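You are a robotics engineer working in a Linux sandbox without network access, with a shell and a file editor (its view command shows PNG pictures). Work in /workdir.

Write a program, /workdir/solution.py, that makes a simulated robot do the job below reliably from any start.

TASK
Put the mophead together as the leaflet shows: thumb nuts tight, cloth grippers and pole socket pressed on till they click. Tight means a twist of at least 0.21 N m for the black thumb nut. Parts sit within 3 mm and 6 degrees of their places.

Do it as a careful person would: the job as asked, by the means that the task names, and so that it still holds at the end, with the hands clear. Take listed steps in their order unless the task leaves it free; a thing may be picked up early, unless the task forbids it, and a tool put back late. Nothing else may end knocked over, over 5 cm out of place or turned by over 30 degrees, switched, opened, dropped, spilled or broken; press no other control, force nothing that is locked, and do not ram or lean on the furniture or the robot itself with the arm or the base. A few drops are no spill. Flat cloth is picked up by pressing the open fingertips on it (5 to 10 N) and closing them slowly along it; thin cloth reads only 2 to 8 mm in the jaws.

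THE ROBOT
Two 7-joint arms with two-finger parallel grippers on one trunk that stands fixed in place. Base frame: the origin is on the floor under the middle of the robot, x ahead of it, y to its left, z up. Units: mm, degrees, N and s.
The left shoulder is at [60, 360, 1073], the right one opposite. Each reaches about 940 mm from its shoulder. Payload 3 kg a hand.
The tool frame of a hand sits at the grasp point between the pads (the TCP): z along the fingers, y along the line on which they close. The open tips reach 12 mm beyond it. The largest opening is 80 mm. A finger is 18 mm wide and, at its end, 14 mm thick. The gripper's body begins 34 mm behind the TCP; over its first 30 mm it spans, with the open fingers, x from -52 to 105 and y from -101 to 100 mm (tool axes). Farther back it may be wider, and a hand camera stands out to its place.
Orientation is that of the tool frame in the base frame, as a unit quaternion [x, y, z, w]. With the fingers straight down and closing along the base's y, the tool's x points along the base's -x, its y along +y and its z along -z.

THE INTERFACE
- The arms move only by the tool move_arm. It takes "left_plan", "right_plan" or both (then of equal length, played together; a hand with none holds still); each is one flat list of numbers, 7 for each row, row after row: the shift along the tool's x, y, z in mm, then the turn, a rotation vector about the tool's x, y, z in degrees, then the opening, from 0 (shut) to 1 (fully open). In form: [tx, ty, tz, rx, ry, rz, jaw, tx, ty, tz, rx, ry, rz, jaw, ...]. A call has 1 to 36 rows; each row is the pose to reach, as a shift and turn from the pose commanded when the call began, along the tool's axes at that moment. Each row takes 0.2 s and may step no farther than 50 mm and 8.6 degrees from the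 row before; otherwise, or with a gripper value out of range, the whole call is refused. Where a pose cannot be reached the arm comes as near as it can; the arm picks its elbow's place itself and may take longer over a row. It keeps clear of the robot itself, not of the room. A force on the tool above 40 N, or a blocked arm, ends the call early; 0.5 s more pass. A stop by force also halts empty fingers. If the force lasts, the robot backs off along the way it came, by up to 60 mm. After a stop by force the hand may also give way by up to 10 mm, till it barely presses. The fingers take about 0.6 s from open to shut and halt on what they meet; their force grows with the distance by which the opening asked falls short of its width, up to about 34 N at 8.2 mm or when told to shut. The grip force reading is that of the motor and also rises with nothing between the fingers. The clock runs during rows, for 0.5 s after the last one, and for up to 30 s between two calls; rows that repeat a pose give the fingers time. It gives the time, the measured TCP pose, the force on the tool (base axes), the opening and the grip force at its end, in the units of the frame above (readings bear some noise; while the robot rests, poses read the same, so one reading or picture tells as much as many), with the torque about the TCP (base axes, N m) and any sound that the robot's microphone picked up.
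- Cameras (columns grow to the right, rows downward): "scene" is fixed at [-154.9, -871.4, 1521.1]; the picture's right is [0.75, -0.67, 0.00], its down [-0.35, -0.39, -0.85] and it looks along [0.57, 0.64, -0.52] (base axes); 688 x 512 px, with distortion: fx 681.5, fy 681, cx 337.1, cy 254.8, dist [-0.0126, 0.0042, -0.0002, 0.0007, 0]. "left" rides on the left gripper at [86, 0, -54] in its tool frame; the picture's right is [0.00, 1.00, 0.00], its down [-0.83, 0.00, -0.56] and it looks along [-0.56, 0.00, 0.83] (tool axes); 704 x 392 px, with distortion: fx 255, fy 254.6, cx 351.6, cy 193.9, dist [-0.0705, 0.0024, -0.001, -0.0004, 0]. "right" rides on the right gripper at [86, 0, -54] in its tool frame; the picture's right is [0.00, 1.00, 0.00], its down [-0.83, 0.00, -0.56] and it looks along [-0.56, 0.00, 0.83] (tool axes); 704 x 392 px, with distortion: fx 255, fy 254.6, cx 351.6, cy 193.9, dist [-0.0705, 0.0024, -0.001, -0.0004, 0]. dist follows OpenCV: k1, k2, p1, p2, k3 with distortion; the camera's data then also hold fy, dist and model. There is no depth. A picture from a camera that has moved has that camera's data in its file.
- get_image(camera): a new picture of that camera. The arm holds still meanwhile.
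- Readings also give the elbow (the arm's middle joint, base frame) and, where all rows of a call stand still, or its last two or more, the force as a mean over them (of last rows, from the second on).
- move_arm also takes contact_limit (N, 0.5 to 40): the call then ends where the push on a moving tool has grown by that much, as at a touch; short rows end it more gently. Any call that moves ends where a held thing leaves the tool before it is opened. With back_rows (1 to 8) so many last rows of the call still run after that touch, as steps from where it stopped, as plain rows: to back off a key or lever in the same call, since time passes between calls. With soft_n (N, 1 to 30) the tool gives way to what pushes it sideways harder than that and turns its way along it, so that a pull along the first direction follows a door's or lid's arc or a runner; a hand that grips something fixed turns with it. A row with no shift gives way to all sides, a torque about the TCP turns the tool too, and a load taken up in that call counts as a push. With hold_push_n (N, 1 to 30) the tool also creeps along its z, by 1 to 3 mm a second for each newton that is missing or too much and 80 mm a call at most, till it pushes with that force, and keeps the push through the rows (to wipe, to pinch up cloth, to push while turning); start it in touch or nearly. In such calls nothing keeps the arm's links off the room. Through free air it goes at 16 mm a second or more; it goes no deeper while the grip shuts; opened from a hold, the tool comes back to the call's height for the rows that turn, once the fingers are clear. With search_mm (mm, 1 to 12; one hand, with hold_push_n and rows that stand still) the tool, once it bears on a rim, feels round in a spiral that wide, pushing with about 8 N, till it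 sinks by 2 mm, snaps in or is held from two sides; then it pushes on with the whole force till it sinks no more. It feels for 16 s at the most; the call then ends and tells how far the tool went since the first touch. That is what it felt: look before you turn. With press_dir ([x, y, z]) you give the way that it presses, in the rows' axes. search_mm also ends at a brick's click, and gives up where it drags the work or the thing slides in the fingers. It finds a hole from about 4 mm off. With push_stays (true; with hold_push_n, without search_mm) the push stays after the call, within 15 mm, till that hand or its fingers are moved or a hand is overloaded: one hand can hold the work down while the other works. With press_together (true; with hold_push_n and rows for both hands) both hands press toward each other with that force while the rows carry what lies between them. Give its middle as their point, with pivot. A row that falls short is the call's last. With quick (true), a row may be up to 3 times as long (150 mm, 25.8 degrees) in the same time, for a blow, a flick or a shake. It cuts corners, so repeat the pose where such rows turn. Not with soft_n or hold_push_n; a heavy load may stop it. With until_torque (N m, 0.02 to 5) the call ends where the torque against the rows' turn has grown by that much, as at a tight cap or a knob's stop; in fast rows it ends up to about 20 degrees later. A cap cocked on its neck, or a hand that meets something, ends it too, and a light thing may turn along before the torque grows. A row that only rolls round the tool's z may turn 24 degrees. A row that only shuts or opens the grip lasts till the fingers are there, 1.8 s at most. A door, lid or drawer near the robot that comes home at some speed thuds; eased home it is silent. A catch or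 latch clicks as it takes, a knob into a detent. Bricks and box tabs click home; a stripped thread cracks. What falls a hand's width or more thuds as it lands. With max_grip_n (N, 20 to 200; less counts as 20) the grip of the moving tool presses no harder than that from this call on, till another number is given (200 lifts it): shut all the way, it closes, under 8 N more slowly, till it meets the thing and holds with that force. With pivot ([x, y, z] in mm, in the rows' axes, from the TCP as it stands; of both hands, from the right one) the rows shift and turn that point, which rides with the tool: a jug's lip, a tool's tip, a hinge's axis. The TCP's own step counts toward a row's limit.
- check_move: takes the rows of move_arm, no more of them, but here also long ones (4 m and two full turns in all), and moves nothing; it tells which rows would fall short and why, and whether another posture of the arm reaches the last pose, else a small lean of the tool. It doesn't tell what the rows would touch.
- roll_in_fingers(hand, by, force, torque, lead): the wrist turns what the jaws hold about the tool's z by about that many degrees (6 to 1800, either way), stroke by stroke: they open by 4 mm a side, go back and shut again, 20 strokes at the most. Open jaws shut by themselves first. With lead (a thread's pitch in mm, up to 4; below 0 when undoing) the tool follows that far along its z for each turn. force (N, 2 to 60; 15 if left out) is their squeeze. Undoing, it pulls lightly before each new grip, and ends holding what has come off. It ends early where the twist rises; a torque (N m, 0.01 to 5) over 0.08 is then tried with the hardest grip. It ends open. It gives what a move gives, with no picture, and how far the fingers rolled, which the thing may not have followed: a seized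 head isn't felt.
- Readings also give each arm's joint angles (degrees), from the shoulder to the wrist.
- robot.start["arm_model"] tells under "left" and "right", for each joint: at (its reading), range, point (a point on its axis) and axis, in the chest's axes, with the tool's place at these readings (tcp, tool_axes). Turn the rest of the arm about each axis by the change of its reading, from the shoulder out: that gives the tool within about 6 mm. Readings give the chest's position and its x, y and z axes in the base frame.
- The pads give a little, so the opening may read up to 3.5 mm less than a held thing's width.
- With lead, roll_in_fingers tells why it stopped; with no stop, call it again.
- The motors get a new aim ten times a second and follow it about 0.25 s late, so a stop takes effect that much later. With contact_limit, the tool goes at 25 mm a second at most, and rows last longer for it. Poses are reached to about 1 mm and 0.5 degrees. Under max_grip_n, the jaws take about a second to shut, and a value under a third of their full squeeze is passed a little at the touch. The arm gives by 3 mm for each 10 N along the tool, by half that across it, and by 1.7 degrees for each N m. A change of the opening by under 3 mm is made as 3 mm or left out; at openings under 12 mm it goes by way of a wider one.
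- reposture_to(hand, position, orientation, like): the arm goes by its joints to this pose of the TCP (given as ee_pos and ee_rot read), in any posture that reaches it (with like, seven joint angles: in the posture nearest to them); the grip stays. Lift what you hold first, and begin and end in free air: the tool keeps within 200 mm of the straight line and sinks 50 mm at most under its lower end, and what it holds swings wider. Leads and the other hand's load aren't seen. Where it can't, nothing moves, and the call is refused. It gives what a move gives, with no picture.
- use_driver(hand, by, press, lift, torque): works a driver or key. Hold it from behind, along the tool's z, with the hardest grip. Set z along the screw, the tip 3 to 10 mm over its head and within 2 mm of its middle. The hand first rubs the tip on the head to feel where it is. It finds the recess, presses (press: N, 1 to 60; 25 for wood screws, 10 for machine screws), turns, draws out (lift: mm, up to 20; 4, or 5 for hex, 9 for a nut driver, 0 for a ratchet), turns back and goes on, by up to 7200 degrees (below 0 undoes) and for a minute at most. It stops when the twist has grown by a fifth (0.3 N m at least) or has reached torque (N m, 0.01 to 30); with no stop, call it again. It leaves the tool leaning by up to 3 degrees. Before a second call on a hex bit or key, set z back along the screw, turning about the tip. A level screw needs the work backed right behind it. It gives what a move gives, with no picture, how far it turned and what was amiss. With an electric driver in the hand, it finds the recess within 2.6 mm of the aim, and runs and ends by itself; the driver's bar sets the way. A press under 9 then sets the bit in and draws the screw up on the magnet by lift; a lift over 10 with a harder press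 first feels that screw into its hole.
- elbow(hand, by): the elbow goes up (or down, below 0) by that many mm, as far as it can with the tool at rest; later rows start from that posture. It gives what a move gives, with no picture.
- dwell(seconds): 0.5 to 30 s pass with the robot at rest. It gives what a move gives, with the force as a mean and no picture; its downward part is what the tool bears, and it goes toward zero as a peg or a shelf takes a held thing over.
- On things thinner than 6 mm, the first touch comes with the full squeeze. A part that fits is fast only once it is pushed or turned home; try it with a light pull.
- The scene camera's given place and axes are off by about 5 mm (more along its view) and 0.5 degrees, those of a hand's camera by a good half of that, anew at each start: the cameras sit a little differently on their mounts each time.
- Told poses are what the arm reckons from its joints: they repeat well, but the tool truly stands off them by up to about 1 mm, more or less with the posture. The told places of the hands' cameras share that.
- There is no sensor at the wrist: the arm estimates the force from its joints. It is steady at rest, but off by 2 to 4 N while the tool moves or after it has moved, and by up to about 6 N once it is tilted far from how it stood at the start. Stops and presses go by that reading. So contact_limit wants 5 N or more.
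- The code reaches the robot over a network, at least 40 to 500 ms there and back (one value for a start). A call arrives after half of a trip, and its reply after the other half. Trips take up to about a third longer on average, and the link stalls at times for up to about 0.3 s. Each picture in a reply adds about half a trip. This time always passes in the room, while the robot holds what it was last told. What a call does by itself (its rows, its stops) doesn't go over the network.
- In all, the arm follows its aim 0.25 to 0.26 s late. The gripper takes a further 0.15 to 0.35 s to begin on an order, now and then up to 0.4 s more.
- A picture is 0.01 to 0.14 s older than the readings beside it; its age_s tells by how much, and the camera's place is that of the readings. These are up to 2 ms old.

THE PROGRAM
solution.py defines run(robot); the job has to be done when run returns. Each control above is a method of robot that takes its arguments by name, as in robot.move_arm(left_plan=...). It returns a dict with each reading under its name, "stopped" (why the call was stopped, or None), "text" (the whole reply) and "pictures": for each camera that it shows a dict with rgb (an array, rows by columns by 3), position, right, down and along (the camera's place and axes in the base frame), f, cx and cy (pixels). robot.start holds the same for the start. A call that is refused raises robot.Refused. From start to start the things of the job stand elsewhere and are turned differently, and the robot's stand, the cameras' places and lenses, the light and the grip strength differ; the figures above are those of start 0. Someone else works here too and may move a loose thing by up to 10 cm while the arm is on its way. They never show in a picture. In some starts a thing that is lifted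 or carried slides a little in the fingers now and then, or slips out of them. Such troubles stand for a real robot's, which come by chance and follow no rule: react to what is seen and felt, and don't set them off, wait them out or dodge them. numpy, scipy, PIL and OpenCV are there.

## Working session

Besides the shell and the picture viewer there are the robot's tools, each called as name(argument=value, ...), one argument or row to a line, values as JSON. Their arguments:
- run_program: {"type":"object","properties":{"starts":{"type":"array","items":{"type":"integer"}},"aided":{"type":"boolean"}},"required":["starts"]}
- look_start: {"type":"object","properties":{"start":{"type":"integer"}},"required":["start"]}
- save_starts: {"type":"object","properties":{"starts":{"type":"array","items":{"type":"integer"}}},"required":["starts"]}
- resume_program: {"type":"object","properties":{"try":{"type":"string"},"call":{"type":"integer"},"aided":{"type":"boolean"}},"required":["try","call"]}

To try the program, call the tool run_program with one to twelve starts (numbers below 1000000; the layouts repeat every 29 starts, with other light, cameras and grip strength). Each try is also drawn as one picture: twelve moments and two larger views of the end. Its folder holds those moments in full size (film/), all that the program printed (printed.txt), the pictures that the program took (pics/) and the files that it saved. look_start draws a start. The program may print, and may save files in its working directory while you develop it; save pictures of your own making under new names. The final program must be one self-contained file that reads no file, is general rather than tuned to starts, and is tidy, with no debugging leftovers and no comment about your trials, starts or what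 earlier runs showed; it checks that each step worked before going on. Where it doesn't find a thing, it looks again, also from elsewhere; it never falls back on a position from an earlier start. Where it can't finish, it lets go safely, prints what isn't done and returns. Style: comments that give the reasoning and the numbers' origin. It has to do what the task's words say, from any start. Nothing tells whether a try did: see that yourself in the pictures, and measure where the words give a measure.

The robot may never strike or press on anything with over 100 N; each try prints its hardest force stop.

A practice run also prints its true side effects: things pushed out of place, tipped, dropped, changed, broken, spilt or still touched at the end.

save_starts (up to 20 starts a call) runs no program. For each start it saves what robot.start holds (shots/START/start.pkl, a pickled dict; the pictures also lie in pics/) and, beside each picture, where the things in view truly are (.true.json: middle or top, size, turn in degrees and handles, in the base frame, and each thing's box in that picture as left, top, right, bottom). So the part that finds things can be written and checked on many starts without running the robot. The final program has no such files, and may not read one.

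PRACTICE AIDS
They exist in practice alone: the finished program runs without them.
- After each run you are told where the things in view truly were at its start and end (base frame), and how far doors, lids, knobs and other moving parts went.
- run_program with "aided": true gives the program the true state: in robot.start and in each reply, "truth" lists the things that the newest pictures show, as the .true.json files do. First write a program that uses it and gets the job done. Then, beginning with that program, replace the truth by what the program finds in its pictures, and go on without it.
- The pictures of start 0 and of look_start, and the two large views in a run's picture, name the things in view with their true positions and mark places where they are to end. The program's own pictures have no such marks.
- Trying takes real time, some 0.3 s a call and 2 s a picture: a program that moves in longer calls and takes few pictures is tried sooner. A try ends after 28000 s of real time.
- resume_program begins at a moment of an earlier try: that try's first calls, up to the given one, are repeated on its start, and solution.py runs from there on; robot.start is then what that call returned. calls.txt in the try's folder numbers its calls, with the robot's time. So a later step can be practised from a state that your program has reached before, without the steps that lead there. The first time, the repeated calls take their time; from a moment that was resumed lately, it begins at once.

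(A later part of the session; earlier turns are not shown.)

```bash
cd /workdir; cat src/e_plan.py
```

```text
# ---------------------------------------------------------------------------
# The bench as the robot knows it, and the stances that it allows
# ---------------------------------------------------------------------------

# For each kind, in mm and degrees: the width that the jaws close on, and how far up its axis they take it;
# how far over its seat it first meets the frame, and how far over it it comes to rest before it is pressed
# or screwed home; the lean from which it still drops upright, about half of that at which it would topple.
Handling = collections.namedtuple("Handling", "width hold entry rest lean")
HANDLING = {"cloth gripper": Handling(29, 7, 7, 1.5, 20), "post": Handling(18, 15, 14, 0, 18),
            "plate": Handling(42, 4.5, 42, 0, 40), "nut": Handling(28, 3, 11, 6, 35),
            "ring": Handling(30, 3, 34, 0, 35), "socket": Handling(28, 22, 21, 11, 12)}

# The leaflet's steps in their order; each seat is a part at its place in the frame's axes.
SEATS = [*[Thing("cloth gripper", pose((*hole, 16))) for hole in HOLES],
         Thing("post", pose((0, 0, 43))), Thing("plate", pose((0, 0, 33))),
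         *[Thing("nut", pose((*stud, 43))) for stud in STUDS],
         Thing("ring", pose((0, 0, 43))), Thing("socket", pose((0, 0, 85)))]

HOVER = 72  # over a grasp: the camera sees the part in front of the fingers and its neighbours around it
BODY = PALM + CAMERA_BODY + WRIST

# A way to take a part. next is the stance at its seat or, for a part that has to be stood up first, the pitch
# at which to let go of it; None where the part is only to be laid elsewhere.
Grasp = collections.namedtuple("Grasp", "merit arm part stance width next")


def tip_depth(pitch):
    """How far the lowest corner of the fingers lies under the TCP."""
    return 12.3 * np.cos(np.radians(pitch)) + 9.5 * abs(np.sin(np.radians(pitch)))


def standing_pitch(load, tilt):
    """The pitch at which a hand can set its load on the bench with about that tilt, and by how much it misses it."""
    choices = [(np.inf, 0)]
    for pitch in range(-50, 50, 5):
        tool = tool_at([0, 0, 0, 0, pitch])
        part = load.within(tool)
        if Thing("hand", tool, BODY).bottom > min(part.bottom, -tip_depth(pitch)) + 6:
            choices.append((abs(part.tilt - tilt), pitch))
    return min(choices)[::-1]


def resting_pitch(load):
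    """The pitch at which a hand sets its load down upright or, failing that, nearest to another of its rests."""
    choices = [standing_pitch(load, tilt) for tilt in TILTS[load.kind]]
    return choices[0][0] if choices[0][1] <= HANDLING[load.kind].lean else min(choices, key=lambda item: item[1])[0]


class Room:
    """All that a hand has to keep clear of. A wary hand keeps clear of the doubtful points too."""

    def __init__(self, things, clutter, doubtful):
        self.things = things
        self.sure = np.concatenate([clutter, *[thing.wire() for thing in things]])
        self.points = np.concatenate([self.sure, doubtful])

    def clearance(self, stance, opening, load=None, wary=True):
        """The least distance of the hand and its load from anything, up to 30 mm. Only the tips may near the bench."""
        tool = tool_at(stance)
        moving = [Thing("hand", tool, BODY + fingers(round(opening)))] + ([load.within(tool)] if load else [])
        corners = np.concatenate([thing.corners() for thing in moving])
        low, high = corners.min(axis=0) - 30, corners.max(axis=0) + 30
        points = self.points if wary else self.sure
        near = points[np.all((points > low) & (points < high), axis=1)]
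        corners = corners[corners[:, 2] < 1010]  # nothing stands higher than the leaflet
        return min(Thing("hand", tool, BODY).bottom - BENCH,
                   *[thing.distance(near).min(initial=30) for thing in moving],
                   *[thing.distance(corners).min(initial=30) for thing in self.things])

    def merit(self, arm, stance, opening, doubt=True):
        """How good a stance is; None if it will not do. Room counts most, and doubtful room is the last resort.

        Things and the hand are each known to about 1 mm, so 2 mm is the least room that will do.
        """
        strain = arm.strain(stance)
        for wary in (True, False)[:1 + doubt] if strain <= 1 else ():
            clearance = self.clearance(stance, opening, wary=wary)
            if clearance > 2:
                return min(clearance, 15) - 6 * strain ** 2 - 40 * (not wary)
        return None


class Scene:
    """The frame with what is mounted on it, the loose parts, and everything else."""

    def __init__(self):
        self.frame = self.leaflet = self.outline = None
        self.mounted, self.loose, self.rests = [], [], []
        self.clutter = self.doubtful = np.zeros((0, 3))

    def things(self, *without):
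        return [thing for thing in (self.frame, *self.loose, self.leaflet) if thing and thing not in without]

    def room(self, *without):
        return Room(self.things(*without) + self.rests, self.clutter, self.doubtful)

    def map_clutter(self, views):
        self.clutter, self.doubtful, self.outline = find_clutter(views, self.things(self.leaflet), self.leaflet)

    def frame_solids(self, without=None):
        """The frame's shape with the mounted parts in it."""
        return SHAPES["frame"] + [Solid(place(seat.at, solid.points), solid.colour)
                                  for seat in self.mounted if seat is not without for solid in seat.solids]

    def set_mounted(self, seats):
        self.mounted = seats
        self.frame.solids = self.frame_solids()

    def grasps(self, arms, part, *without):
        """All ways to take a part, the best first.

        The hand leans, or takes a long part off its middle or by its ends, where nothing else leaves it room.
        """
        handling, room = HANDLING[part.kind], self.room(part, *without)
        hold, level = part.middle + handling.hold * part.axis, spin(UP * part.yaw)[:, 0]
        if part.kind == "plate":
            ways = [(hold - offset * way * level, 90 - 90 * way, handling.width, offset / 4)  # not under the camera
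                    for offset in (0, 25, 50) for way in (1, -1)]
        elif part.leans:
            length = np.ptp(part.corners() @ part.axis)
            ways = [(hold - back * part.axis, turn, handling.width, back / 9)
                    for back in {"socket": (0, 21, 42), "post": (0, 8, 16)}.get(part.kind, [0]) for turn in (0, 180)]
            ways += [(part.middle, turn, length, 4) for turn in (90, -90) if abs(part.tilt - 90) < 8]
        else:
            ways = [(hold, turn, handling.width, 0) for turn in range(0, 360, 15)]
        pitches = (0, 15, -15, -30) + (() if part.upright else (-40, -45, -50))
        grasps = []
        for arm, (point, turn, width, flaw), pitch in itertools.product(arms, ways, pitches):
            stance = arm.stance_at(point, part.yaw + turn, pitch)
            stance[:2] -= 5 * tool_at(stance)[:2, 2]
            # The tips end 7 mm under that point, where they stay off the frame at the seat; or well under the
            # middle of something round. They always stay 2.5 mm over what the part lies on.
            stance[2] = max(point[2] - (10 if part.leans else 7.3), part.bottom + 2.5) + tip_depth(pitch)
            merit = room.merit(arm, stance, min(width + 12, 80))
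            if merit is not None:
                grasps.append(Grasp(merit - flaw - abs(pitch) / 2.5, arm, part, stance, width, None))
        return best_first(grasps)

    def seatings(self, arm, seat, grip, room):
        """The stances at which an arm can bring a part that it holds so into a seat, each with its merit."""
        goal = self.frame.at @ seat.at
        turns = (0, 180) if seat.kind in ("post", "plate") else range(0, 360, 15)
        stances = [stance_for(turned(goal, turn), grip, arm.easy_yaw(goal[:3, 3])) for turn in turns]
        rated = [(room.merit(arm, raised(stance, 6), HANDLING[seat.kind].width + 8), stance) for stance in stances]
        return best_first(item for item in rated if item[0] is not None)

    def useful_grasps(self, arms, part, seat):
        """The best few ways to take a part that bring it into a seat, or a quarter turn nearer to standing up."""
        def extended(grasp):
            load = part.within(np.linalg.inv(tool_at(grasp.stance)))
            if part.upright:
                for merit, stance in self.seatings(grasp.arm, seat, load.at, room)[:1]:
                    yield grasp._replace(merit=grasp.merit + merit - gap(grasp.stance, stance) / 40, next=stance)
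            else:
                pitch, miss = standing_pitch(load, 90 if part.tilt > 135 else 0)
                if miss <= HANDLING[part.kind].lean:
                    yield grasp._replace(merit=grasp.merit - miss / 2, next=pitch)

        room = self.room(part)
        return best_first(better for arm in arms for better in itertools.islice(
            itertools.chain.from_iterable(map(extended, self.grasps([arm], part))), 5))

    def slides(self, part):
        """Level shifts that leave a part on the open bench, and how it lies there; short and unhindered ones first."""
        points = self.room(part).sure
        points = points[np.linalg.norm(points - part.middle, axis=1) < 240]
        points = np.concatenate([points - UP * down for down in (0, 4, 8)])  # a flat part does not pass under things
        choices = []
        for turn in range(0, 360, 10):
            met = np.zeros(len(points), bool)
            for length in range(10, 151, 10):
                shift = spin(UP * (self.frame.yaw + turn))[:, 0] * length
                met |= part.distance(points - shift) < -1
                laid = settled(Thing(part.kind, shifted(part.at, shift)))
                room = laid.distance(points).min(initial=25)
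                if inset(self.outline, laid.middle) > 60 and room > 10:
                    choices.append((room - met.sum() - length / 5, shift, laid))
        return [choice[1:] for choice in best_first(choices)]

    def drags(self, arms, part):
        """Ways to slide a part under shut fingertips to where it can be taken: the arm, its stance and the shift."""
        room, wire = self.room(part), part.wire()
        top = wire[np.linalg.norm((wire - part.middle)[:, :2], axis=1) < 17, 2].max()  # the tips span 18 by 28 mm
        for shift, laid in self.slides(part)[:40]:
            choices = []
            for arm, turn in itertools.product(arms, range(0, 360, 30)):
                start = arm.stance_at((*part.middle[:2], top + tip_depth(0)), self.frame.yaw + turn)
                end = start + (*shift, 0, 0)
                way = [*np.linspace(start, end, 6), raised(end, laid.top - top)]
                merits = [room.merit(arm, stance, 0) for stance in way]
                if None not in merits:
                    choices.append((min(merits), arm, start, shift))
            if choices and self.grasps(arms, laid, part):
                yield from (choice[1:] for choice in best_first(choices)[:2])

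    def free_stances(self, arm, pitch):
        """Stances at which an arm can set its load down on the bare bench, the nearest first.

        They leave it room to topple and be taken again: 70 mm to the edge, 50 to other things, 80 to the leaflet.
        """
        room = self.room()
        spots = level_grid(WORKSPACE, 30, BENCH).reshape(-1, 3)
        for spot in sorted(spots[inset(self.outline, spots) > 70], key=lambda spot: gap(spot, arm.stance)):
            if np.linalg.norm(room.points[:, :2] - spot[:2], axis=1).min() < 50 or self.leaflet.distance(spot) < 80:
                continue
            stances = [np.array([*spot, arm.easy_yaw(spot) + turn, pitch]) for turn in range(-120, 121, 30)]
            for stance in sorted(stances, key=arm.strain):
                stance[2] += max(BENCH - arm.load.within(tool_at(stance)).bottom, tip_depth(pitch))
                if arm.strain(stance) < 0.8 and room.clearance(raised(stance, 6), arm.width + 12, arm.load) > 11:
                    yield stance
```

```bash
cd /workdir; sed -n 1,290p src/f_job.py
```

```text
# ---------------------------------------------------------------------------
# The job
# ---------------------------------------------------------------------------

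# The stances from which the cameras see all of the workspace, about 330 mm under them, and most of it from
# several sides. The hands stay over all that stands on the bench and short of the leaflet.
SURVEY = [("left", (440, 220, 967, 0, -34)), ("right", (440, -180, 967, 0, -34)), ("left", (620, 430, 978, 0, -22)),
          ("left", (640, 380, 980, -150, 0)), ("left", (655, 200, 992, 0, -18)), ("right", (655, -180, 992, 0, -18))]
NUT_RUN = 2160  # degrees: a nut that is set on its stud stands 6 mm over the plate, and the thread's pitch is 1 mm
TRIES = 10  # for each step


class Job:
    """The robot at its work: what it knows, and the steps."""

    def __init__(self, robot):
        self.arms = [Arm(robot, name) for name in HANDS]
        self.arm = self.arms[0]  # the one at work; the other is parked
        self.scene = Scene()
        self.calibrated = []
        self.clicked = []  # the seats whose parts were heard to click home
        self.failed = []  # the stances of grasps that came to nothing since the last good one
        self.searched = []  # the spots where a lost part has been looked for in vain

    # ----- getting about -----

    def travel(self, arm, to):
        """Goes from free air to free air by the lowest way that keeps 15 mm off everything."""
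        if self.scene.leaflet is None:  # the first looks are taken from over all that stands on the bench
            return arm.go(to)
        room = self.scene.room()

        def clearance(stance):
            return room.clearance(stance, max(arm.opening, arm.width), arm.load)

        start = arm.stance
        enough = np.clip(min(clearance(start), clearance(to)) - 1, 2, 15)
        count = int(max(gap(start, to), 2 * np.abs(to - start)[3:].max()) / 20) + 2
        for height in np.arange(min(start[2], to[2], 1080), 1100, 20):
            first, second = (raised(stance, max(height - stance[2], 0)) for stance in (start, to))
            if all(clearance(stance) >= enough for stance in np.linspace(first, second, count)):
                break
        for stance in (first, second, to):
            if np.abs(stance - arm.stance).max() > 0.01:  # where the room is doubtful, the hand feels its way in
                arm.go(stance, **({"step": 5, "contact_limit": 8} if clearance(stance) < 0 else {}))

    def other(self, arm):
        return self.arms[arm is self.arms[0]]

    def park(self, arm):
        self.travel(arm, arm.park)
        arm.raise_elbow()

    def work_with(self, arm):
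        """Parks the other arm, as the arms' links are not part of the room."""
        self.arm = arm
        self.park(self.other(arm))

    def withdraw(self, arm):
        """Straight up, out of the work; the tips end over the mounted post."""
        arm.go(raised(arm.stance, max(50, 830 - arm.stance[2])))

    def stances_over(self, point, opening, yaws=range(0, 360, 30)):
        """Arms and stances that put the TCP at a point, the best first; staying as the hands are counts too."""
        room, choices = self.scene.room(), []
        for arm, yaw in itertools.product(self.arms, yaws):
            stance = arm.stance_at(point, yaw)
            merit = room.merit(arm, stance, opening, doubt=False)
            if merit is not None:
                choices.append((merit - (abs(stance[3] - arm.stance[3]) / 50 if arm is self.arm else 4), arm, stance))
        return [choice[1:] for choice in best_first(choices)]

    # ----- looking -----

    def survey(self):
        """Looks all over the bench and learns anew where everything is."""
        scene, views = self.scene, []
        for name, stance in SURVEY:
            arm = self.arms[HANDS.index(name)]
            self.travel(arm, np.array(stance, float))
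            views.append(arm.look())
        self.find_frame(views)
        scene.leaflet = find_leaflet(views, scene.frame)
        if len(self.calibrated) < len(self.arms):
            for arm in self.arms:
                if arm not in self.calibrated:
                    views += self.calibrate(arm, [view for view in views if view.camera is arm.camera])
            scene.leaflet = find_leaflet(views, scene.frame)
        last_seen = [part.middle for part in scene.loose] + [at for arm in self.arms for at in arm.lost_at]
        self.find_parts(views[:len(SURVEY)])
        scene.map_clutter(views)
        for arm in self.arms:
            if arm.load:  # it hides a part of the bench, and after a trouble it is better taken anew
                self.set_down(arm, resting_pitch(arm.load))
                self.park(arm)
                return self.survey()
        for kind in filter(self.missing, HANDLING):
            self.search(kind, views[:len(SURVEY)], last_seen)
            scene.map_clutter(views)
        self.find_rest(views[:len(SURVEY)])

    def find_frame(self, views):
        """Finds the frame, with what is mounted on it, in the view that shows it best."""
        scene = self.scene
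        solids = scene.frame_solids()
        score, frame = max((hit for view in views for hit in find(view, "frame", [], solids=solids)),
                           key=lambda hit: hit[0], default=(0, None))
        if score < 0.45:
            raise Trouble("the frame is not to be seen")
        # The frame is alike from both ends; keep its ends named as they were.
        frame.at = turned(frame.at, 180 * (abs(wrap(frame.yaw - (scene.frame.yaw if scene.frame else 90))) > 90))
        scene.frame = frame

    def calibrate(self, arm, far_views):
        """Looks at the frame from far and near and from three sides tell how the camera sits on the hand."""
        frame = self.scene.frame
        self.work_with(arm)
        views = []
        for ahead, height, yaw, pitch in ((0, 885, 0, -20), (10, 865, 45, 0), (10, 865, -45, 0), (20, 845, 0, 0)):
            self.travel(arm, np.array([frame.middle[0] + ahead, frame.middle[1], height, yaw, pitch]))
            views.append(arm.look())
        share, _ = fit(far_views + views, frame, [], level_play(frame, 10, 5), search=20, calibrate=True)
        if share < 0.75:
            arm.camera.error = np.eye(4)
            raise Trouble(f"the {arm.name} camera's looks at the frame do not agree")
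        self.calibrated.append(arm)
        return views

    def missing(self, kind):
        """How many parts of a kind are neither mounted, held nor known to lie somewhere."""
        known = self.scene.mounted + self.scene.loose + [arm.load for arm in self.arms if arm.load]
        return sum(seat.kind == kind for seat in SEATS) - sum(thing.kind == kind for thing in known)

    def find_parts(self, views):
        """Finds the loose parts; the large ones first, as they may hide small ones."""
        scene = self.scene
        scene.loose = []
        for kind in ("post", "plate", "socket", "cloth gripper", "ring", "nut"):
            others = scene.things()
            hits = [hit for view in views if self.missing(kind) for hit in find(view, kind, others)]
            for score, part in best_first(hits):
                new = self.missing(kind) and all(thing.distance(part.middle) > 5 for thing in scene.loose)
                if new and score > 0.7 and rests_so(views, part, others):
                    scene.loose.append(part)

    def find_rest(self, views):
        """Finds the plate's wooden rest, which the map of the clutter misses where it lies next to a part."""
        scene = self.scene
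        covered = [Thing("rest", shifted(part.at, -10 * UP)) for part in scene.loose
                   if part.kind == "plate" and part.upright and abs(part.bottom - BENCH - 12) < 2]
        hits = [] if covered else best_first(hit for view in views for hit in find(view, "rest", scene.things()))
        scene.rests = covered or [rest for score, rest in hits[:1] if score > 0.85] or scene.rests

    def search(self, kind, views, last_seen):
        """Looks for parts that have fallen or lie half hidden, from near by and three sides at each likely spot."""
        def odds_against(spot):
            """A part is likelier near where one went missing, and a broad thing is none of the small parts."""
            broad = np.linalg.norm(scene.doubtful - (*spot[:2], BENCH + 90), axis=1).min(initial=np.inf) < 15
            in_vain = sum(gap(spot, at) < 45 for at in self.searched)
            return min((gap(spot, at) for at in gone), default=0) / 250 + (broad and kind != "plate") + in_vain / 2

        scene = self.scene
        gone = [at for at in last_seen if all(gap(at, part.middle) > 10 for part in scene.loose)]
        spots = list(itertools.islice(stray_spots(views, kind, scene.things(), WORKSPACE, scene.outline), 60))
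        for _ in spots[:5]:
            _, spot = max(spots, key=lambda item: item[0] - odds_against(item[1]))
            close, yaws = [], []
            for arm, stance in self.stances_over(spot + UP * HOVER, 80) + self.stances_over(spot + UP * 2 * HOVER, 80):
                if len(close) < 3 and all(abs(wrap(stance[3] - yaw)) > 70 for yaw in yaws):
                    self.work_with(arm)
                    if arm.reaches([stance]):
                        arm.opening = 80
                        self.travel(arm, stance)
                        close.append(arm.look())
                        yaws.append(stance[3])
            self.searched.append(spot)
            area = [(middle - 90, middle + 90) for middle in spot[:2]]
            for _, spot in itertools.islice(stray_spots(close, kind, scene.things(), area, scene.outline), 2):
                score, part = find_fallen(close, kind, scene.things(), spot)
                if score > 0.55:
                    scene.loose.append(part)
                    self.searched.clear()
                    if not self.missing(kind):
                        return
                    break

    def locate(self, arm, part):
        """Looks at a loose part from near by, where it ought to lie within 10 mm."""
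        view = arm.look()
        search = 10 * view.lens[0, 0] / np.linalg.norm(part.middle - view.eye)
        share, count = fit([view], part, self.scene.things(part), level_play(part, 10, 10), search=search)
        if share < 0.68 or count < 25:
            raise Trouble(f"the {part.kind} is not where it was seen")
        return view

    def read_socket(self, socket):
        """Looks into one end of the socket and makes its axis point to the ribbed end, where the bore is wide.

        Where a lying one leaves no room for that, it is read once it has been stood up on a free spot.
        """
        for back in (0, 30, 60):
            choices = []
            for way in (socket.axis, -socket.axis):
                if way[2] > -0.5:  # the camera looks in at about 45 degrees
                    point = socket.middle + way * (35 + back) + UP * (35 + back)
                    choices += self.stances_over(point, 50, [heading(-way)] if socket.leans else range(0, 360, 30))
            for arm, stance in choices[:1]:
                self.work_with(arm)
                arm.opening = 50
                self.travel(arm, stance)
                view = self.locate(arm, socket)
                ribs_near = bore_radius(view, socket) > 9.9  # the two ends read about 9.2 and 10.6 mm
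                if ribs_near != (socket.axis @ (view.eye - socket.middle) > 0):
                    socket.at = socket.at @ pose(rotation=spin((180, 0, 0)))
                return

    def follow_frame(self, arm, view):
        """Finds the frame anew: it is light and creeps, and the hand's error drops out if one view shows both."""
        frame = self.scene.frame
        seen = Thing("frame", frame.at, frame.solids)
        others = self.scene.things(frame) + ([arm.load.within(view.tool)] if arm.load else [])
        share, count = fit([view], seen, others, level_play(frame, 5, 2), search=15)
        if share < 0.45 or count < 60:
            raise Trouble("the frame is not where it was seen")
        frame.at = seen.at

    def follow_load(self, arm, view, taken):
        """Finds the held part between the jaws, whose closing shifts it by up to 3 mm from where it was taken."""
        part = arm.load.within(view.tool)
        share, _ = fit([view], part, self.scene.things(), level_play(part, 2, 3), search=10)
        seen = part.within(np.linalg.inv(view.tool))
        if share < 0.25 or np.linalg.norm(seen.middle - taken.middle) > 4.5:
            raise Trouble(f"the {part.kind} has slid in the jaws")
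        arm.load = seen

    def inspect(self, seat, rest=0):
        """Looks, from up to three sides, whether a part sits in its seat or at most so much over it."""
        scene = self.scene
        for arm, stance in self.stances_over(place(scene.frame.at, (*seat.middle[:2], seat.top + 55)), 50)[:9:3]:
            self.work_with(arm)
            self.travel(arm, stance)
            view = arm.look()
            self.follow_frame(arm, view)
            part = Thing(seat.kind, shifted(scene.frame.at @ seat.at, UP * rest))
            others = [Thing("frame", scene.frame.at, scene.frame_solids(seat)), *scene.things(scene.frame)]
            share, count = fit([view], part, others, [0.3, 0.3, 3 + rest, 2, 2, 0], search=6 + 1.5 * rest)
            if share > 0.55 and count > 25 and -2 < part.middle[2] - BENCH - seat.middle[2] < rest + 2:
                return True
        return False

    # ----- handling -----

    def reachable(self, grasps):
        """The best of these grasps that the arm itself says it can go through; those that failed before come last."""
        def failures(grasp):
            return sum(np.abs(grasp.stance - stance).max() < 8 for stance in self.failed)

        for grasp in sorted(best_first(grasps), key=failures)[:10]:
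            way = [raised(grasp.stance, HOVER), grasp.stance]
            if grasp.part.upright and grasp.next is not None:
                way += [way[0], raised(grasp.next, HOVER), grasp.next]
            self.work_with(grasp.arm)
            if grasp.arm.reaches(way):
                return grasp
        return None

    def take(self, grasp):
        """Brings the open jaws round a part, looking at it on the way down, and lifts it."""
        arm, part = grasp.arm, grasp.part
        grip = np.linalg.inv(tool_at(grasp.stance)) @ part.at
        arm.opening = min(grasp.width + 12, 80)
        self.failed.append(grasp.stance)
        self.travel(arm, raised(grasp.stance, HOVER))
        self.locate(arm, part)
        stance = stance_for(part.at, grip, grasp.stance[3])
        arm.settle(raised(stance, HOVER))
        if arm.move(raised(stance, 1), step=5, contact_limit=8):
            raise Trouble(f"the hand met something on its way down to the {part.kind}")
        arm.settle(stance)
        arm.grip(0)
        if not -4.5 < arm.width - grasp.width < 2.5:  # the pads give by up to 3.5 mm
            raise Trouble(f"the jaws closed to {arm.width} mm where the {part.kind} was")
        self.failed.clear()
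        self.scene.loose.remove(part)
        arm.load = part.within(np.linalg.inv(arm.tool))
        arm.load.at[1, 3] = grip[1, 3]  # the jaws have centred it
        arm.go(raised(arm.stance, HOVER - 10))
```

```bash
cd /workdir; sed -n 290,560p src/f_job.py
```

```text
    def set_down(self, arm, pitch, suits=lambda part: True):
        """Puts the held part on the nearest free spot where it lies in a way that suits."""
        scene = self.scene
        self.work_with(arm)
        for stance in itertools.islice(scene.free_stances(arm, pitch), 300):
            if suits(settled(arm.load.within(tool_at(stance)))) and arm.reaches([raised(stance, 50), stance]):
                self.travel(arm, raised(stance, 50))
                arm.go(raised(stance, 20))
                arm.lower(24)
                scene.loose.append(settled(arm.load.within(arm.tool)))
                arm.let_go()
                return self.withdraw(arm)
        raise Trouble(f"there is no free spot for the {arm.load.kind}")

    def drag(self, arm, part, stance, shift):
        """Slides a part along under the shut fingertips, whose rubber holds it better than the bench does."""
        arm.opening = 0
        self.travel(arm, raised(stance, HOVER))
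        self.locate(arm, part)
        arm.go(np.array([*part.middle[:2], *raised(stance, 15)[2:]]))
        arm.lower(22)
        arm.move(arm.stance + (*shift, 0, 0), step=np.linalg.norm(shift) / 22, hold_push_n=8)  # all in one call
        part.at = shifted(part.at, shift)
        self.withdraw(arm)
        self.park(arm)

    def make_room(self, parts):
        """Lays a neighbour aside that keeps the hands from one of these parts, or else drags one out into the open."""
        scene = self.scene
        for part, neighbour in itertools.product(parts, scene.loose):
            if 0 < gap(part.middle, neighbour.middle) < 150 and scene.grasps(self.arms, part, neighbour):
                grasp = self.reachable(scene.grasps(self.arms, neighbour))
                if grasp:
                    self.take(grasp)
                    return self.set_down(grasp.arm, grasp.stance[4], lambda laid: gap(laid.middle, part.middle) > 150)
        for part in parts:
            for arm, stance, shift in itertools.islice(scene.drags(self.arms, part), 10):
                self.work_with(arm)
                if arm.reaches([raised(stance, HOVER), stance, stance + (*shift, 0, 0)]):
                    self.drag(arm, part, stance, shift)
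                    return self.survey()
        raise Trouble(f"no hand can get at the {parts[0].kind}")

    def fetch(self, seat):
        """Picks up a part for a seat, after standing it up or laying it where there is room, if need be."""
        def easy_to_take(part):
            return any(scene.room().clearance(grasp.stance, grasp.width + 12) > 7
                       for grasp in scene.useful_grasps(self.arms, part, seat))

        scene = self.scene
        for _ in range(8):  # making room, two quarter turns and the grasp itself, twice over
            parts = [part for part in scene.loose if part.kind == seat.kind]
            if not parts:
                raise Trouble(f"no loose {seat.kind} is to be seen")
            if seat.kind == "socket":
                self.read_socket(parts[0])
            parts = [part for part in parts if part.upright] or parts
            grasp = (self.reachable(grasp for part in parts for grasp in scene.useful_grasps(self.arms, part, seat))
                     or self.reachable(grasp for part in parts for grasp in scene.grasps(self.arms, part)))
            if grasp is None or sum(gap(stance, grasp.part.middle) < 60 for stance in self.failed) > 2:
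                self.failed.clear()
                self.make_room(parts)
                continue
            self.take(grasp)
            if grasp.next is not None and grasp.part.upright:
                return grasp.arm
            self.set_down(grasp.arm, grasp.stance[4] if grasp.next is None else grasp.next, easy_to_take)
        raise Trouble(f"the {seat.kind} could not be taken as it has to be")

    def put(self, arm, seat):
        """Brings the held part into its seat, by eye and then by feel, and lets go."""
        scene, handling, taken = self.scene, HANDLING[seat.kind], arm.load
        for _, stance in scene.seatings(arm, seat, taken.at, scene.room()):
            if arm.reaches([raised(stance, HOVER), stance]):
                break
        else:
            raise Trouble(f"the {arm.name} hand cannot bring the {seat.kind} to its place")
        goal = np.linalg.inv(scene.frame.at) @ tool_at(stance) @ taken.at
        self.travel(arm, raised(stance, handling.entry + 30))

        def over_seat(height):
            return raised(stance_for(scene.frame.at @ goal, arm.load.at, arm.stance[3]), height)

        def height():
            return arm.load.within(arm.tool).middle[2] - BENCH - seat.middle[2]

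        clicks = arm.clicks
        for _ in range(2):
            for look in range(3):
                view = arm.look()
                self.follow_frame(arm, view)
                self.follow_load(arm, view, taken)
                if not look:
                    arm.go(over_seat(height()))
                    arm.go(over_seat(handling.entry + 4))
                elif np.abs(arm.miss(over_seat(handling.entry + 4))[:2]).max() < 0.5:
                    break
                arm.settle(over_seat(handling.entry + 4))
            arm.lower(handling.entry + 6)
            for feeling in ({"rows": 6 + handling.entry // 3}, {"search_mm": 3}):
                if height() > handling.rest + 2.5:  # a light push slides it off a chamfer, a spiral off a rim
                    arm.bear_down(8, **feeling)
            if arm.clicks > clicks or height() < handling.rest + 2.5:
                arm.let_go()
                scene.set_mounted([*scene.mounted, seat])
                self.withdraw(arm)
                self.clicked += [seat] * (arm.clicks > clicks)
                return
            arm.go(raised(arm.stance, handling.entry + 25 - height()))
        raise Trouble(f"the {seat.kind} does not go into its place")

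    def touch_down(self, arm, stance):
        """Shuts the fingers and sets them on something that is part of the frame, at about that stance."""
        frame = self.scene.frame
        on_frame = np.linalg.inv(frame.at) @ tool_at(stance)
        self.work_with(arm)
        arm.opening = 0
        self.travel(arm, raised(stance, 45))
        self.follow_frame(arm, arm.look())
        stance = raised(stance_of(frame.at @ on_frame, stance[3]), 10)
        arm.go(stance)
        arm.settle(stance)
        arm.lower(16)

    def press_home(self, seat):
        """Presses a part down with the shut fingers till it clicks. In the jaws it could not right itself."""
        rest = HANDLING[seat.kind].rest
        top = place(self.scene.frame.at, (*seat.middle[:2], seat.top + rest))
        for arm, stance in self.stances_over(top + UP * (tip_depth(0) + 5), 0)[:2]:
            clicks = arm.clicks
            self.touch_down(arm, raised(stance, -5))
            arm.push(rest + 12, 31)  # push fits take up to 25 N; the arm gives by 3 mm for each 10 N
            self.withdraw(arm)
            if arm.clicks > clicks:
                return self.clicked.append(seat)
        raise Trouble(f"the {seat.kind} does not click")

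    def hold_frame(self, helper, end):
        """Holds the light frame down by one end, leaning away from its middle as far as there is room."""
        frame = self.scene.frame
        point = place(frame.at, (124 * end, 0, 14.7))  # on its top, between the cloth grippers and the rim
        room = self.scene.room(frame)
        stances = [helper.stance_at(point + UP * tip_depth(pitch), heading(frame.middle - point), pitch)
                   for pitch in (16, 12, 8, 4, 0)]
        self.touch_down(helper, max(stances, key=lambda stance: min(room.clearance(stance, 0), 8)))
        helper.bear_down(15, rows=6, push_stays=True)  # 0.6 N m at the nut, 172 mm away, drags here with 3.5 N

    def tighten(self, seat):
        """One hand turns the nut stroke by stroke, while the other holds the frame by its far end."""
        frame = self.scene.frame
        inward = heading(frame.at[:3, :3] @ -seat.middle)
        arm = self.arms[HANDS.index("right" if inward > 0 else "left")]
        helper = self.other(arm)
        self.hold_frame(helper, -np.sign(seat.middle[0]))

        def stance(turn, height=0):  # the tips stay 2.5 mm over the plate
            return np.array([*place(frame.at, seat.middle + UP * (9 + height)), inward + turn, 0])

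        self.arm, arm.opening = arm, 38.5  # 5 mm to either side of the nut, which keeps the fingers off the post
        self.travel(arm, stance(0, 50))
        self.follow_frame(arm, arm.look())
        arm.go(stance(0, 22))
        if arm.move(stance(0), step=5, contact_limit=8):
            raise Trouble("the hand met something on its way down to the nut")
        swing = next((swing for swing in (60, 50, 40, 30) if arm.reaches([stance(swing + 3), stance(-swing - 3)])), 20)

        def stroke(**options):
            """Turns the nut clockwise once; gives how far the hand got."""
            arm.go(stance(swing), turn=8)
            arm.settle(stance(swing))
            arm.grip(0)
            if abs(arm.width - 27) > 3:  # the nut's 28 mm, less what the pads give
                raise Trouble(f"the jaws closed to {arm.width} mm on the nut")
            arm.move(arm.stance - (0, 0, 0, 2 * swing, 0), **options)
            swept = inward + swing - arm.stance[3]
            arm.let_go()
            return swept

        # The twist reading is too noisy to end the run down; on a seated nut the pads slip at 0.4 to 0.6 N m,
        # which does no harm. Then the nut has to stand 0.3 N m, well over the 0.21 asked, twice in a row.
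        for _ in range(int(np.ceil(NUT_RUN / (2 * swing))) + 1):
            stroke(turn=8)
        held = 0
        for _ in range(10):
            held = held + 1 if stroke(turn=3, until_torque=0.3) < 25 else 0
            if held == 2:
                break
        arm.go(stance(0))
        self.withdraw(arm)
        self.withdraw(helper)
        if held < 2:
            raise Trouble("the nut does not get tight")

    # ----- the leaflet's steps -----

    def mount(self, seat):
        """Does one step, or what is left of it."""
        scene, rest = self.scene, HANDLING[seat.kind].rest
        for part in list(scene.loose):  # one that fell may have found its place by itself
            off = part.middle - place(scene.frame.at, seat.middle)
            in_place = part.kind == seat.kind and part.upright and np.hypot(*off[:2]) < 3 and off[2] < rest + 2
            if in_place and seat not in scene.mounted:
                scene.loose.remove(part)
                scene.set_mounted([*scene.mounted, seat])
        if seat not in scene.mounted:
            self.put(self.fetch(seat), seat)
        if not self.inspect(seat, rest):
            scene.set_mounted([other for other in scene.mounted if other is not seat])
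            raise Trouble(f"the {seat.kind} does not sit in its place")
        if seat.kind == "nut":
            self.tighten(seat)
        elif rest and seat not in self.clicked:
            self.press_home(seat)
        if rest and not self.inspect(seat):
            raise Trouble(f"the {seat.kind} has not gone all the way down")

    def clear_hands(self):
        """Takes both hands out of the work; where one is in the other's way, a second round frees it."""
        for arm in self.arms:
            if not arm.load and arm.opening == 0 and arm.width > 4:  # shut on something that is not to be lifted
                with contextlib.suppress(Trouble):
                    arm.let_go()
        for arm in self.arms:
            if arm.stance[2] < 900:
                with contextlib.suppress(Trouble):
                    self.withdraw(arm)
        for arm in self.arms * 2:
            with contextlib.suppress(Trouble):
                self.park(arm)

    def empty_hands(self):
        """Sets down what is still held: on a free spot, or else on whatever lies under it."""
        for arm in self.arms:
            if arm.load:
                with contextlib.suppress(Trouble):
                    self.set_down(arm, resting_pitch(arm.load))
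            if arm.load:
                with contextlib.suppress(Trouble):
                    arm.lower(arm.stance[2] - BENCH)
                    arm.let_go()

    def assemble(self, steps):
        """Works through the steps and strikes them off. After any trouble it looks over the bench and tries again."""
        troubles, lost = 0, True
        while steps and troubles < TRIES:
            try:
                if lost:
                    self.survey()
                self.mount(steps[0])
                steps.pop(0)
                troubles, lost = 0, False
            except (Trouble, ValueError, cv2.error) as trouble:  # the last two: pictures that make no sense
                print(f"Looking again: {trouble}.")
                troubles, lost = troubles + 1, True
                self.clear_hands()

    def run(self):
        steps = list(SEATS)
        try:
            self.assemble(steps)
        finally:
            self.empty_hands()
            self.clear_hands()
            print("Not done: " + ", ".join(seat.kind for seat in steps) if steps else "The mophead is put together.")


def run(robot):
    Job(robot).run()
```

```bash
cd /workdir; cat dev/harness.py; cat dev/rim.py; cat dev/n.sh; cat dev/r.py; cat dev/w.py; ls runs | tail -30
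```

```text
# ===== development harness =====
import pickle, time, traceback
np.set_printoptions(precision=1, suppress=True, linewidth=220)
LOG = dict(looks=[], fits=[], calls=[])
DEV = dict(calls=0, truth=[], time=0, job=None)
NOTES = []
NAMES = {'mop frame': 'frame', 'swivel post': 'post', 'keeper plate': 'plate', 'yellow marker ring': 'ring',
         'pole socket': 'socket', 'black thumb nut': 'nut', 'cloth gripper': 'cloth gripper'}


def fmt(v):
    if isinstance(v, (float, np.floating)): return f"{v:.2f}"
    return str(v)


def note(tag, **kw):
    NOTES.append(f"[{DEV['calls']} t={DEV['time']:.0f}] {tag} " + " ".join(f"{k}={fmt(v)}" for k, v in kw.items()))


_print = print
def print(*a, **k):
    note('PRINT', text=a)
    _print(f"[{DEV['calls']}]", *a, **k)


class Proxy:
    def __init__(self, robot):
        self._r, self.start, self.Refused = robot, robot.start, robot.Refused

    def __getattr__(self, name):
        f = getattr(self._r, name)

        def call(**kw):
            DEV['calls'] += 1
            r = f(**kw)
            DEV['time'] = r.get('time', DEV['time'])
            if name == 'get_image': DEV['truth'] = r.get('truth', [])
            by = [k for k, _ in itertools.groupby(x.name for x in traceback.extract_stack()[:-1] if x.name not in ('order', 'run', '<module>', 'wrapper', 'look', '<genexpr>', 'move', '_run_code'))][-4:]
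            hand = kw.get('camera') or kw.get('hand') or ('left' if 'left_plan' in kw else 'right')
            LOG['calls'].append(dict(n=DEV['calls'], name=name, by=by, hand=hand, opts={k: v for k, v in kw.items() if 'plan' not in k},
                                     r={k: v for k, v in r.items() if k not in ('pictures', 'truth', 'text')},
                                     text=[l for l in r['text'].split('\n') if not l.startswith(('time', 'left', 'right', 'chest'))]))
            heard = [l for l in r['text'].split('\n') if l.startswith('heard')]
            if heard: note('sound', heard=heard, by=by)
            if r.get('stopped') and 'as was asked' not in r['stopped'] and 'amount asked' not in r['stopped']:
                note('stopped', why=r['stopped'][:150], by=by)
            if name == 'move_arm' and ({'lower', 'push', 'bear_down'} & set(by)):
                arm = DEV['job'].arms[HANDS.index(hand)]
                z = r[hand + '_ee_pos'][2]
                if arm.load: z = arm.load.within(pose(r[hand + '_ee_pos'], Rotation.from_quat(r[hand + '_ee_rot']).as_matrix())).middle[2]
                note('touch', by=by[-3:], hand=hand, z=z, force=r[hand + '_ft_force'], stopped=bool(r['stopped']), w=r[hand + '_width'],
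                     went=[l[-22:] for l in r['text'].split('\n') if 'first touch' in l])
            return r
        return call


def dump(t):
    return None if t is None else (t.kind, t.at.copy())


_look = Arm.look
def look(self):
    v = _look(self)
    sc = DEV['job'].scene
    v.number = len(LOG['looks'])
    v.truth = DEV['truth']
    LOG['looks'].append(dict(call=DEV['calls'], hand=self.name, width=self.width, tool=self.tool, seat=self.camera.seat,
                             error=self.camera.error.copy(), load=dump(self.load), truth=DEV['truth'],
                             things=[dump(t) for t in sc.things()], mounted=[dump(t) for t in sc.mounted],
                             by=[f.name for f in traceback.extract_stack()[-4:-1]]))
    return v
Arm.look = look

_fit = fit
def fit(views, thing, others, play, *a, **kw):
    before = thing.at.copy()
    share, count = _fit(views, thing, others, play, *a, **kw)
    by = traceback.extract_stack()[-2].name
    if by not in ('find', 'find_fallen', 'tried', 'rests_so'):
        v = views[-1]
        T = [t for t in v.truth if NAMES.get(t['name']) == thing.kind]
        t = min(T, key=lambda t: gap(t['centre'], thing.middle)) if T else None
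        LOG['fits'].append(dict(by=by, look=v.number, kind=thing.kind, before=before, at=thing.at.copy(), share=share,
                                count=count, truth=t, tool=v.tool))
        err = thing.middle - t['centre'] + UP * 24 * (thing.kind == 'frame') if t else None
        note(by, kind=thing.kind, look=v.number, share=share, n=count, at=thing.middle, moved=thing.middle - before[:3, 3], err=err)
    return share, count

_bore = bore_radius
def bore_radius(view, socket):
    r = _bore(view, socket)
    note('bore', r=r)
    return r

_ff = find_fallen
def find_fallen(views, kind, others, spot):
    score, part = _ff(views, kind, others, spot)
    T = [t for v in views for t in v.truth if NAMES.get(t['name']) == kind]
    t = min(T, key=lambda t: gap(t['centre'], spot)) if T else None
    LOG.setdefault('fallen', []).append(dict(looks=[v.number for v in views], kind=kind, spot=spot, truth=t, at=part and part.at.copy(), score=score))
    note('FALLEN', kind=kind, looks=[v.number for v in views], spot=spot, score=float(score), at=part and part.middle, tilt=part and part.tilt, true=t and (t['centre'], t['tilt']))
    return score, part

_take = Job.take
def take(self, g):
    note('PLAN', kind=g.part.kind, tilt=g.part.tilt, hand=g.arm.name, grasp=g.stance, width=g.width, next=g.next, clearance=self.scene.room(g.part).clearance(g.stance, min(g.width + 12, 80)))
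    return _take(self, g)
Job.take = take

_move = Arm.move
def move(self, to, *a, **kw):
    y = self.stance[3]
    r = _move(self, to, *a, **kw)
    if 'until_torque' in kw:
        nut = None
        if AIDED:
            self.look()
            nut = min([t for t in DEV['truth'] if t['name'] == 'black thumb nut'], key=lambda t: gap(t['centre'], self.stance))['yaw']
        note('torque', swept=y - self.stance[3], of=y - to[3], nut=nut)
    return r
Arm.move = move

AIDED = False
def run(robot):
    global AIDED
    AIDED = 'truth' in robot.start
    job = DEV['job'] = Job(Proxy(robot))
    t0 = time.process_time()
    try:
        job.run()
    except Exception:
        note('CRASH', text=traceback.format_exc())
        _print(traceback.format_exc()[-500:])
    _print('END calls', DEV['calls'], 'time', DEV['time'], 'cpu', round(time.process_time() - t0), 'looks', len(LOG['looks']))
    pickle.dump(LOG, open('log.pkl', 'wb'))
    open('notes.txt', 'w').write('\n'.join(NOTES) + '\n')

# ===== development: drop parts again and again near the frame's rim =====
DROP = dict(count=collections.Counter(), rng=None)
_put = Job.put
def put(self, arm, seat):
    if DROP['rng'] is None: DROP['rng'] = np.random.default_rng(int(self.scene.frame.middle[0] * 10) + SEED)
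    rng, k = DROP['rng'], SEATS.index(seat)
    if DROP['count'][k] >= DROP_AT.get(k, 0): return _put(self, arm, seat)
    DROP['count'][k] += 1
    frame = self.scene.frame
    goal = place(frame.at, seat.middle)
    load = arm.load.within(arm.tool).middle
    want = rng.uniform(*RIM)
    line = np.linspace(load, goal, 60) * (1, 1, 0) + UP * 750
    d = frame.solids[1].distance(place(np.linalg.inv(frame.at), line))
    own = np.abs(place(np.linalg.inv(frame.at), line))
    d = np.maximum(own[:, 0] - 135, own[:, 1] - 50)
    at = line[np.argmin(np.abs(d - want))]
    to = arm.stance.copy(); to[:2] += (at - load)[:2]; to[2] += rng.uniform(5, 40)
    room = self.scene.room()
    while room.clearance(to, 70, arm.load) < 15: to[2] += 10
    self.travel(arm, to)
    way = np.r_[(goal - load)[:2], 0, 0, 0]; way *= rng.uniform(0, 10) / np.linalg.norm(way)
    arm.opening = 70
    note('DROP', kind=seat.kind, at=to, rim=want)
    arm.move(to + 3 * way, step=np.linalg.norm(way) + .1)
    arm.opening = 0
    arm.order(arm.still_rows(6))
    raise Trouble('not dropped')
Job.put = put
_drag = Job.drag
def drag(self, arm, part, stance, shift):
    note('DRAG', kind=part.kind, at=part.middle, tilt=part.tilt, stance=stance, shift=shift)
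    return _drag(self, arm, part, stance, shift)
Job.drag = drag
SEED = 0
RIM = (-20, 35)
DROP_AT = {2: 1, 3: 1, 4: 2, 5: 2, 6: 1, 7: 1, 8: 1, 9: 2}
TRIES = 7
#!/bin/bash
# key lines of a run's notes: n.sh RUN [from] [to] [extra pattern]
d=$(ls -d /workdir/runs/*$1 | tail -1)
grep -E "\] (DROP|DRAG|FALLEN|PRINT|CRASH|stopped${4:+|$4})" $d/notes.txt | awk -v a=${2:-0} -v b=${3:-99999} '{n=substr($1,2)+0; if(n>=a&&n<=b)print}' | sed -E 's/ t=[0-9]+//; s/kind=//; s/  +/ /g; s/\.0\b//g; s/text=\(.Looking again: //' | cut -c1-190
exec(open('/workdir/dev/t.py').read())
class Cam: pass
def runlog(run):
    run=sorted(glob.glob(f'/workdir/runs/*{run}'))[-1]
    L=pickle.load(open(run+'/log.pkl','rb'))
    fs=[f for f in sorted(glob.glob(run+'/pics/*.png'),key=lambda f:int(f.split('/')[-1].split('_')[0])) if not f.split('/')[-1].startswith('000')]
    fs=fs[len(fs)-len(L['looks']):]
    for e,f in zip(L['looks'],fs): e['file']=f
    L['run']=run
    return L
def getview(L,i):
    e=L['looks'][i];c=Cam();c.seat=e['seat'];c.error=e['error'].copy()
    later=[x for x in L['looks'][i:] if x['hand']==e['hand'] and not np.allclose(x['error'],np.eye(4))]
    if np.allclose(c.error,np.eye(4)) and later: c.error=later[0]['error'].copy()
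    load=Thing(*e['load']) if e['load'] else None
    v=View(picture(e['file']),c,e['width'],load)
    sc=Scene();sc.mounted=[Thing(*m) for m in e['mounted']]
    T=[]
    for k,at in e['things']:
        if k=='leaflet': T.append(leaflet_at(at[:3,3],heading(at[:3,0])))
        elif k=='frame': T.append(Thing(k,at.copy(),sc.frame_solids()))
        else: T.append(Thing(k,at.copy()))
    v.things,v.load,v.e=T,load,e
    v.fits=[f for f in L['fits'] if f['look']==i]
    return v
def fitted(v):
    return [Thing(f['kind'],f['at'],v.things[0].solids if f['kind']=='frame' else None) for f in v.fits if f['by']!='find_parts']
def label(im,s):
    cv2.putText(im,str(s),(3,14),0,.5,(0,255,255),1);return im
class FakeRobot:
    def __init__(s,start): s.start=pickle.load(open(f'/workdir/shots/{start%29}/start.pkl','rb'))
def replay_survey(run,start,idx=range(13),n=5):
    L=runlog(run);V=[getview(L,i) for i in idx]
    job=Job(FakeRobot(start));sc=job.scene
    fr=[f for f in L['fits'] if f['by']=='calibrate'][-1];sc.frame=Thing('frame',fr['at'].copy())
    sc.leaflet=find_leaflet(V,sc.frame)
    job.find_parts(V[:n])
    sc.map_clutter(V)
    return job,V,L
def topview(job,L=None,S=.9):
    sc=job.scene
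    im=np.full((int(720*S),int(1060*S),3),40,np.uint8)
    P=lambda p:(int((580-p[1])*S),int((900-p[0])*S))
    cv2.polylines(im,[np.array([P(p) for p in sc.outline[:,0]])],True,(120,120,120))
    for p in sc.clutter[np.argsort(sc.clutter[:,2])]:
        h=(p[2]-740)/130;cv2.circle(im,P(p),3,(int(255*(1-h)),int(255*(1-abs(2*h-1))),int(255*h)),-1)
    for t in sc.things():
        c=t.corners();c=c[c[:,2]<870] if t.kind=='leaflet' else c
        cv2.polylines(im,[cv2.convexHull(np.array([P(p) for p in c]))],True,(255,255,255))
    if L:
        for t in {(t['name'],tuple(t['centre'])):t for e in L['looks'][:13] for t in e['truth']}.values():
            if t['name'] not in NAMES: cv2.circle(im,P(t['centre']),4,(255,0,255),-1);cv2.putText(im,t['name'][:12],P(t['centre']),0,.4,(255,255,255))
    return im
exec(open('/workdir/dev/r.py').read())
def bare_run(run):
    d=sorted(glob.glob(f'/workdir/runs/*{run}'))[-1];C=cameras(0)
    fs=[f for f in sorted(glob.glob(d+'/pics/*.png'),key=lambda f:int(f.split('/')[-1].split('_')[0])) if not f.split('/')[-1].startswith('000')]
    def view(i,w=80):
        v=View(picture(fs[i]),C[fs[i].split('_')[-1][:-4]],w);v.name=fs[i].split('/')[-1];return v
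    V=[view(i) for i in range(14)]
    job=Job(FakeRobot(0));job.find_frame(V[:6]);fr=job.scene.frame
    for k,h in enumerate(HANDS):
        fit([v for v in V[:6] if v.camera is C[h]]+V[6+4*k:10+4*k],fr,[],level_play(fr,10,5),search=20,calibrate=True)
    job.scene.leaflet=find_leaflet(V,fr);job.find_parts(V[:6])
    sv=[i for i,f in enumerate(fs) if np.abs(place(told_pose(json.load(open(f[:-4]+'.json')))@np.linalg.inv(C['left'].seat),[0,0,0])-(440,220,967)).max()<4]
    return job,view,sv,fs
026_start10
026_start12
026_start16
026_start17
026_start19
026_start20
026_start21
026_start22
026_start8
026_start9
027_start1018
027_start1019
027_start1020
027_start1021
027_start1022
027_start1026
027_start1038
027_start1039
027_start1040
027_start1041
027_start1042
027_start1043
028_start1039
029_start1043
030_start1039
031_start1043
032_start2003
032_start2024
032_start2026
032_start2028
```

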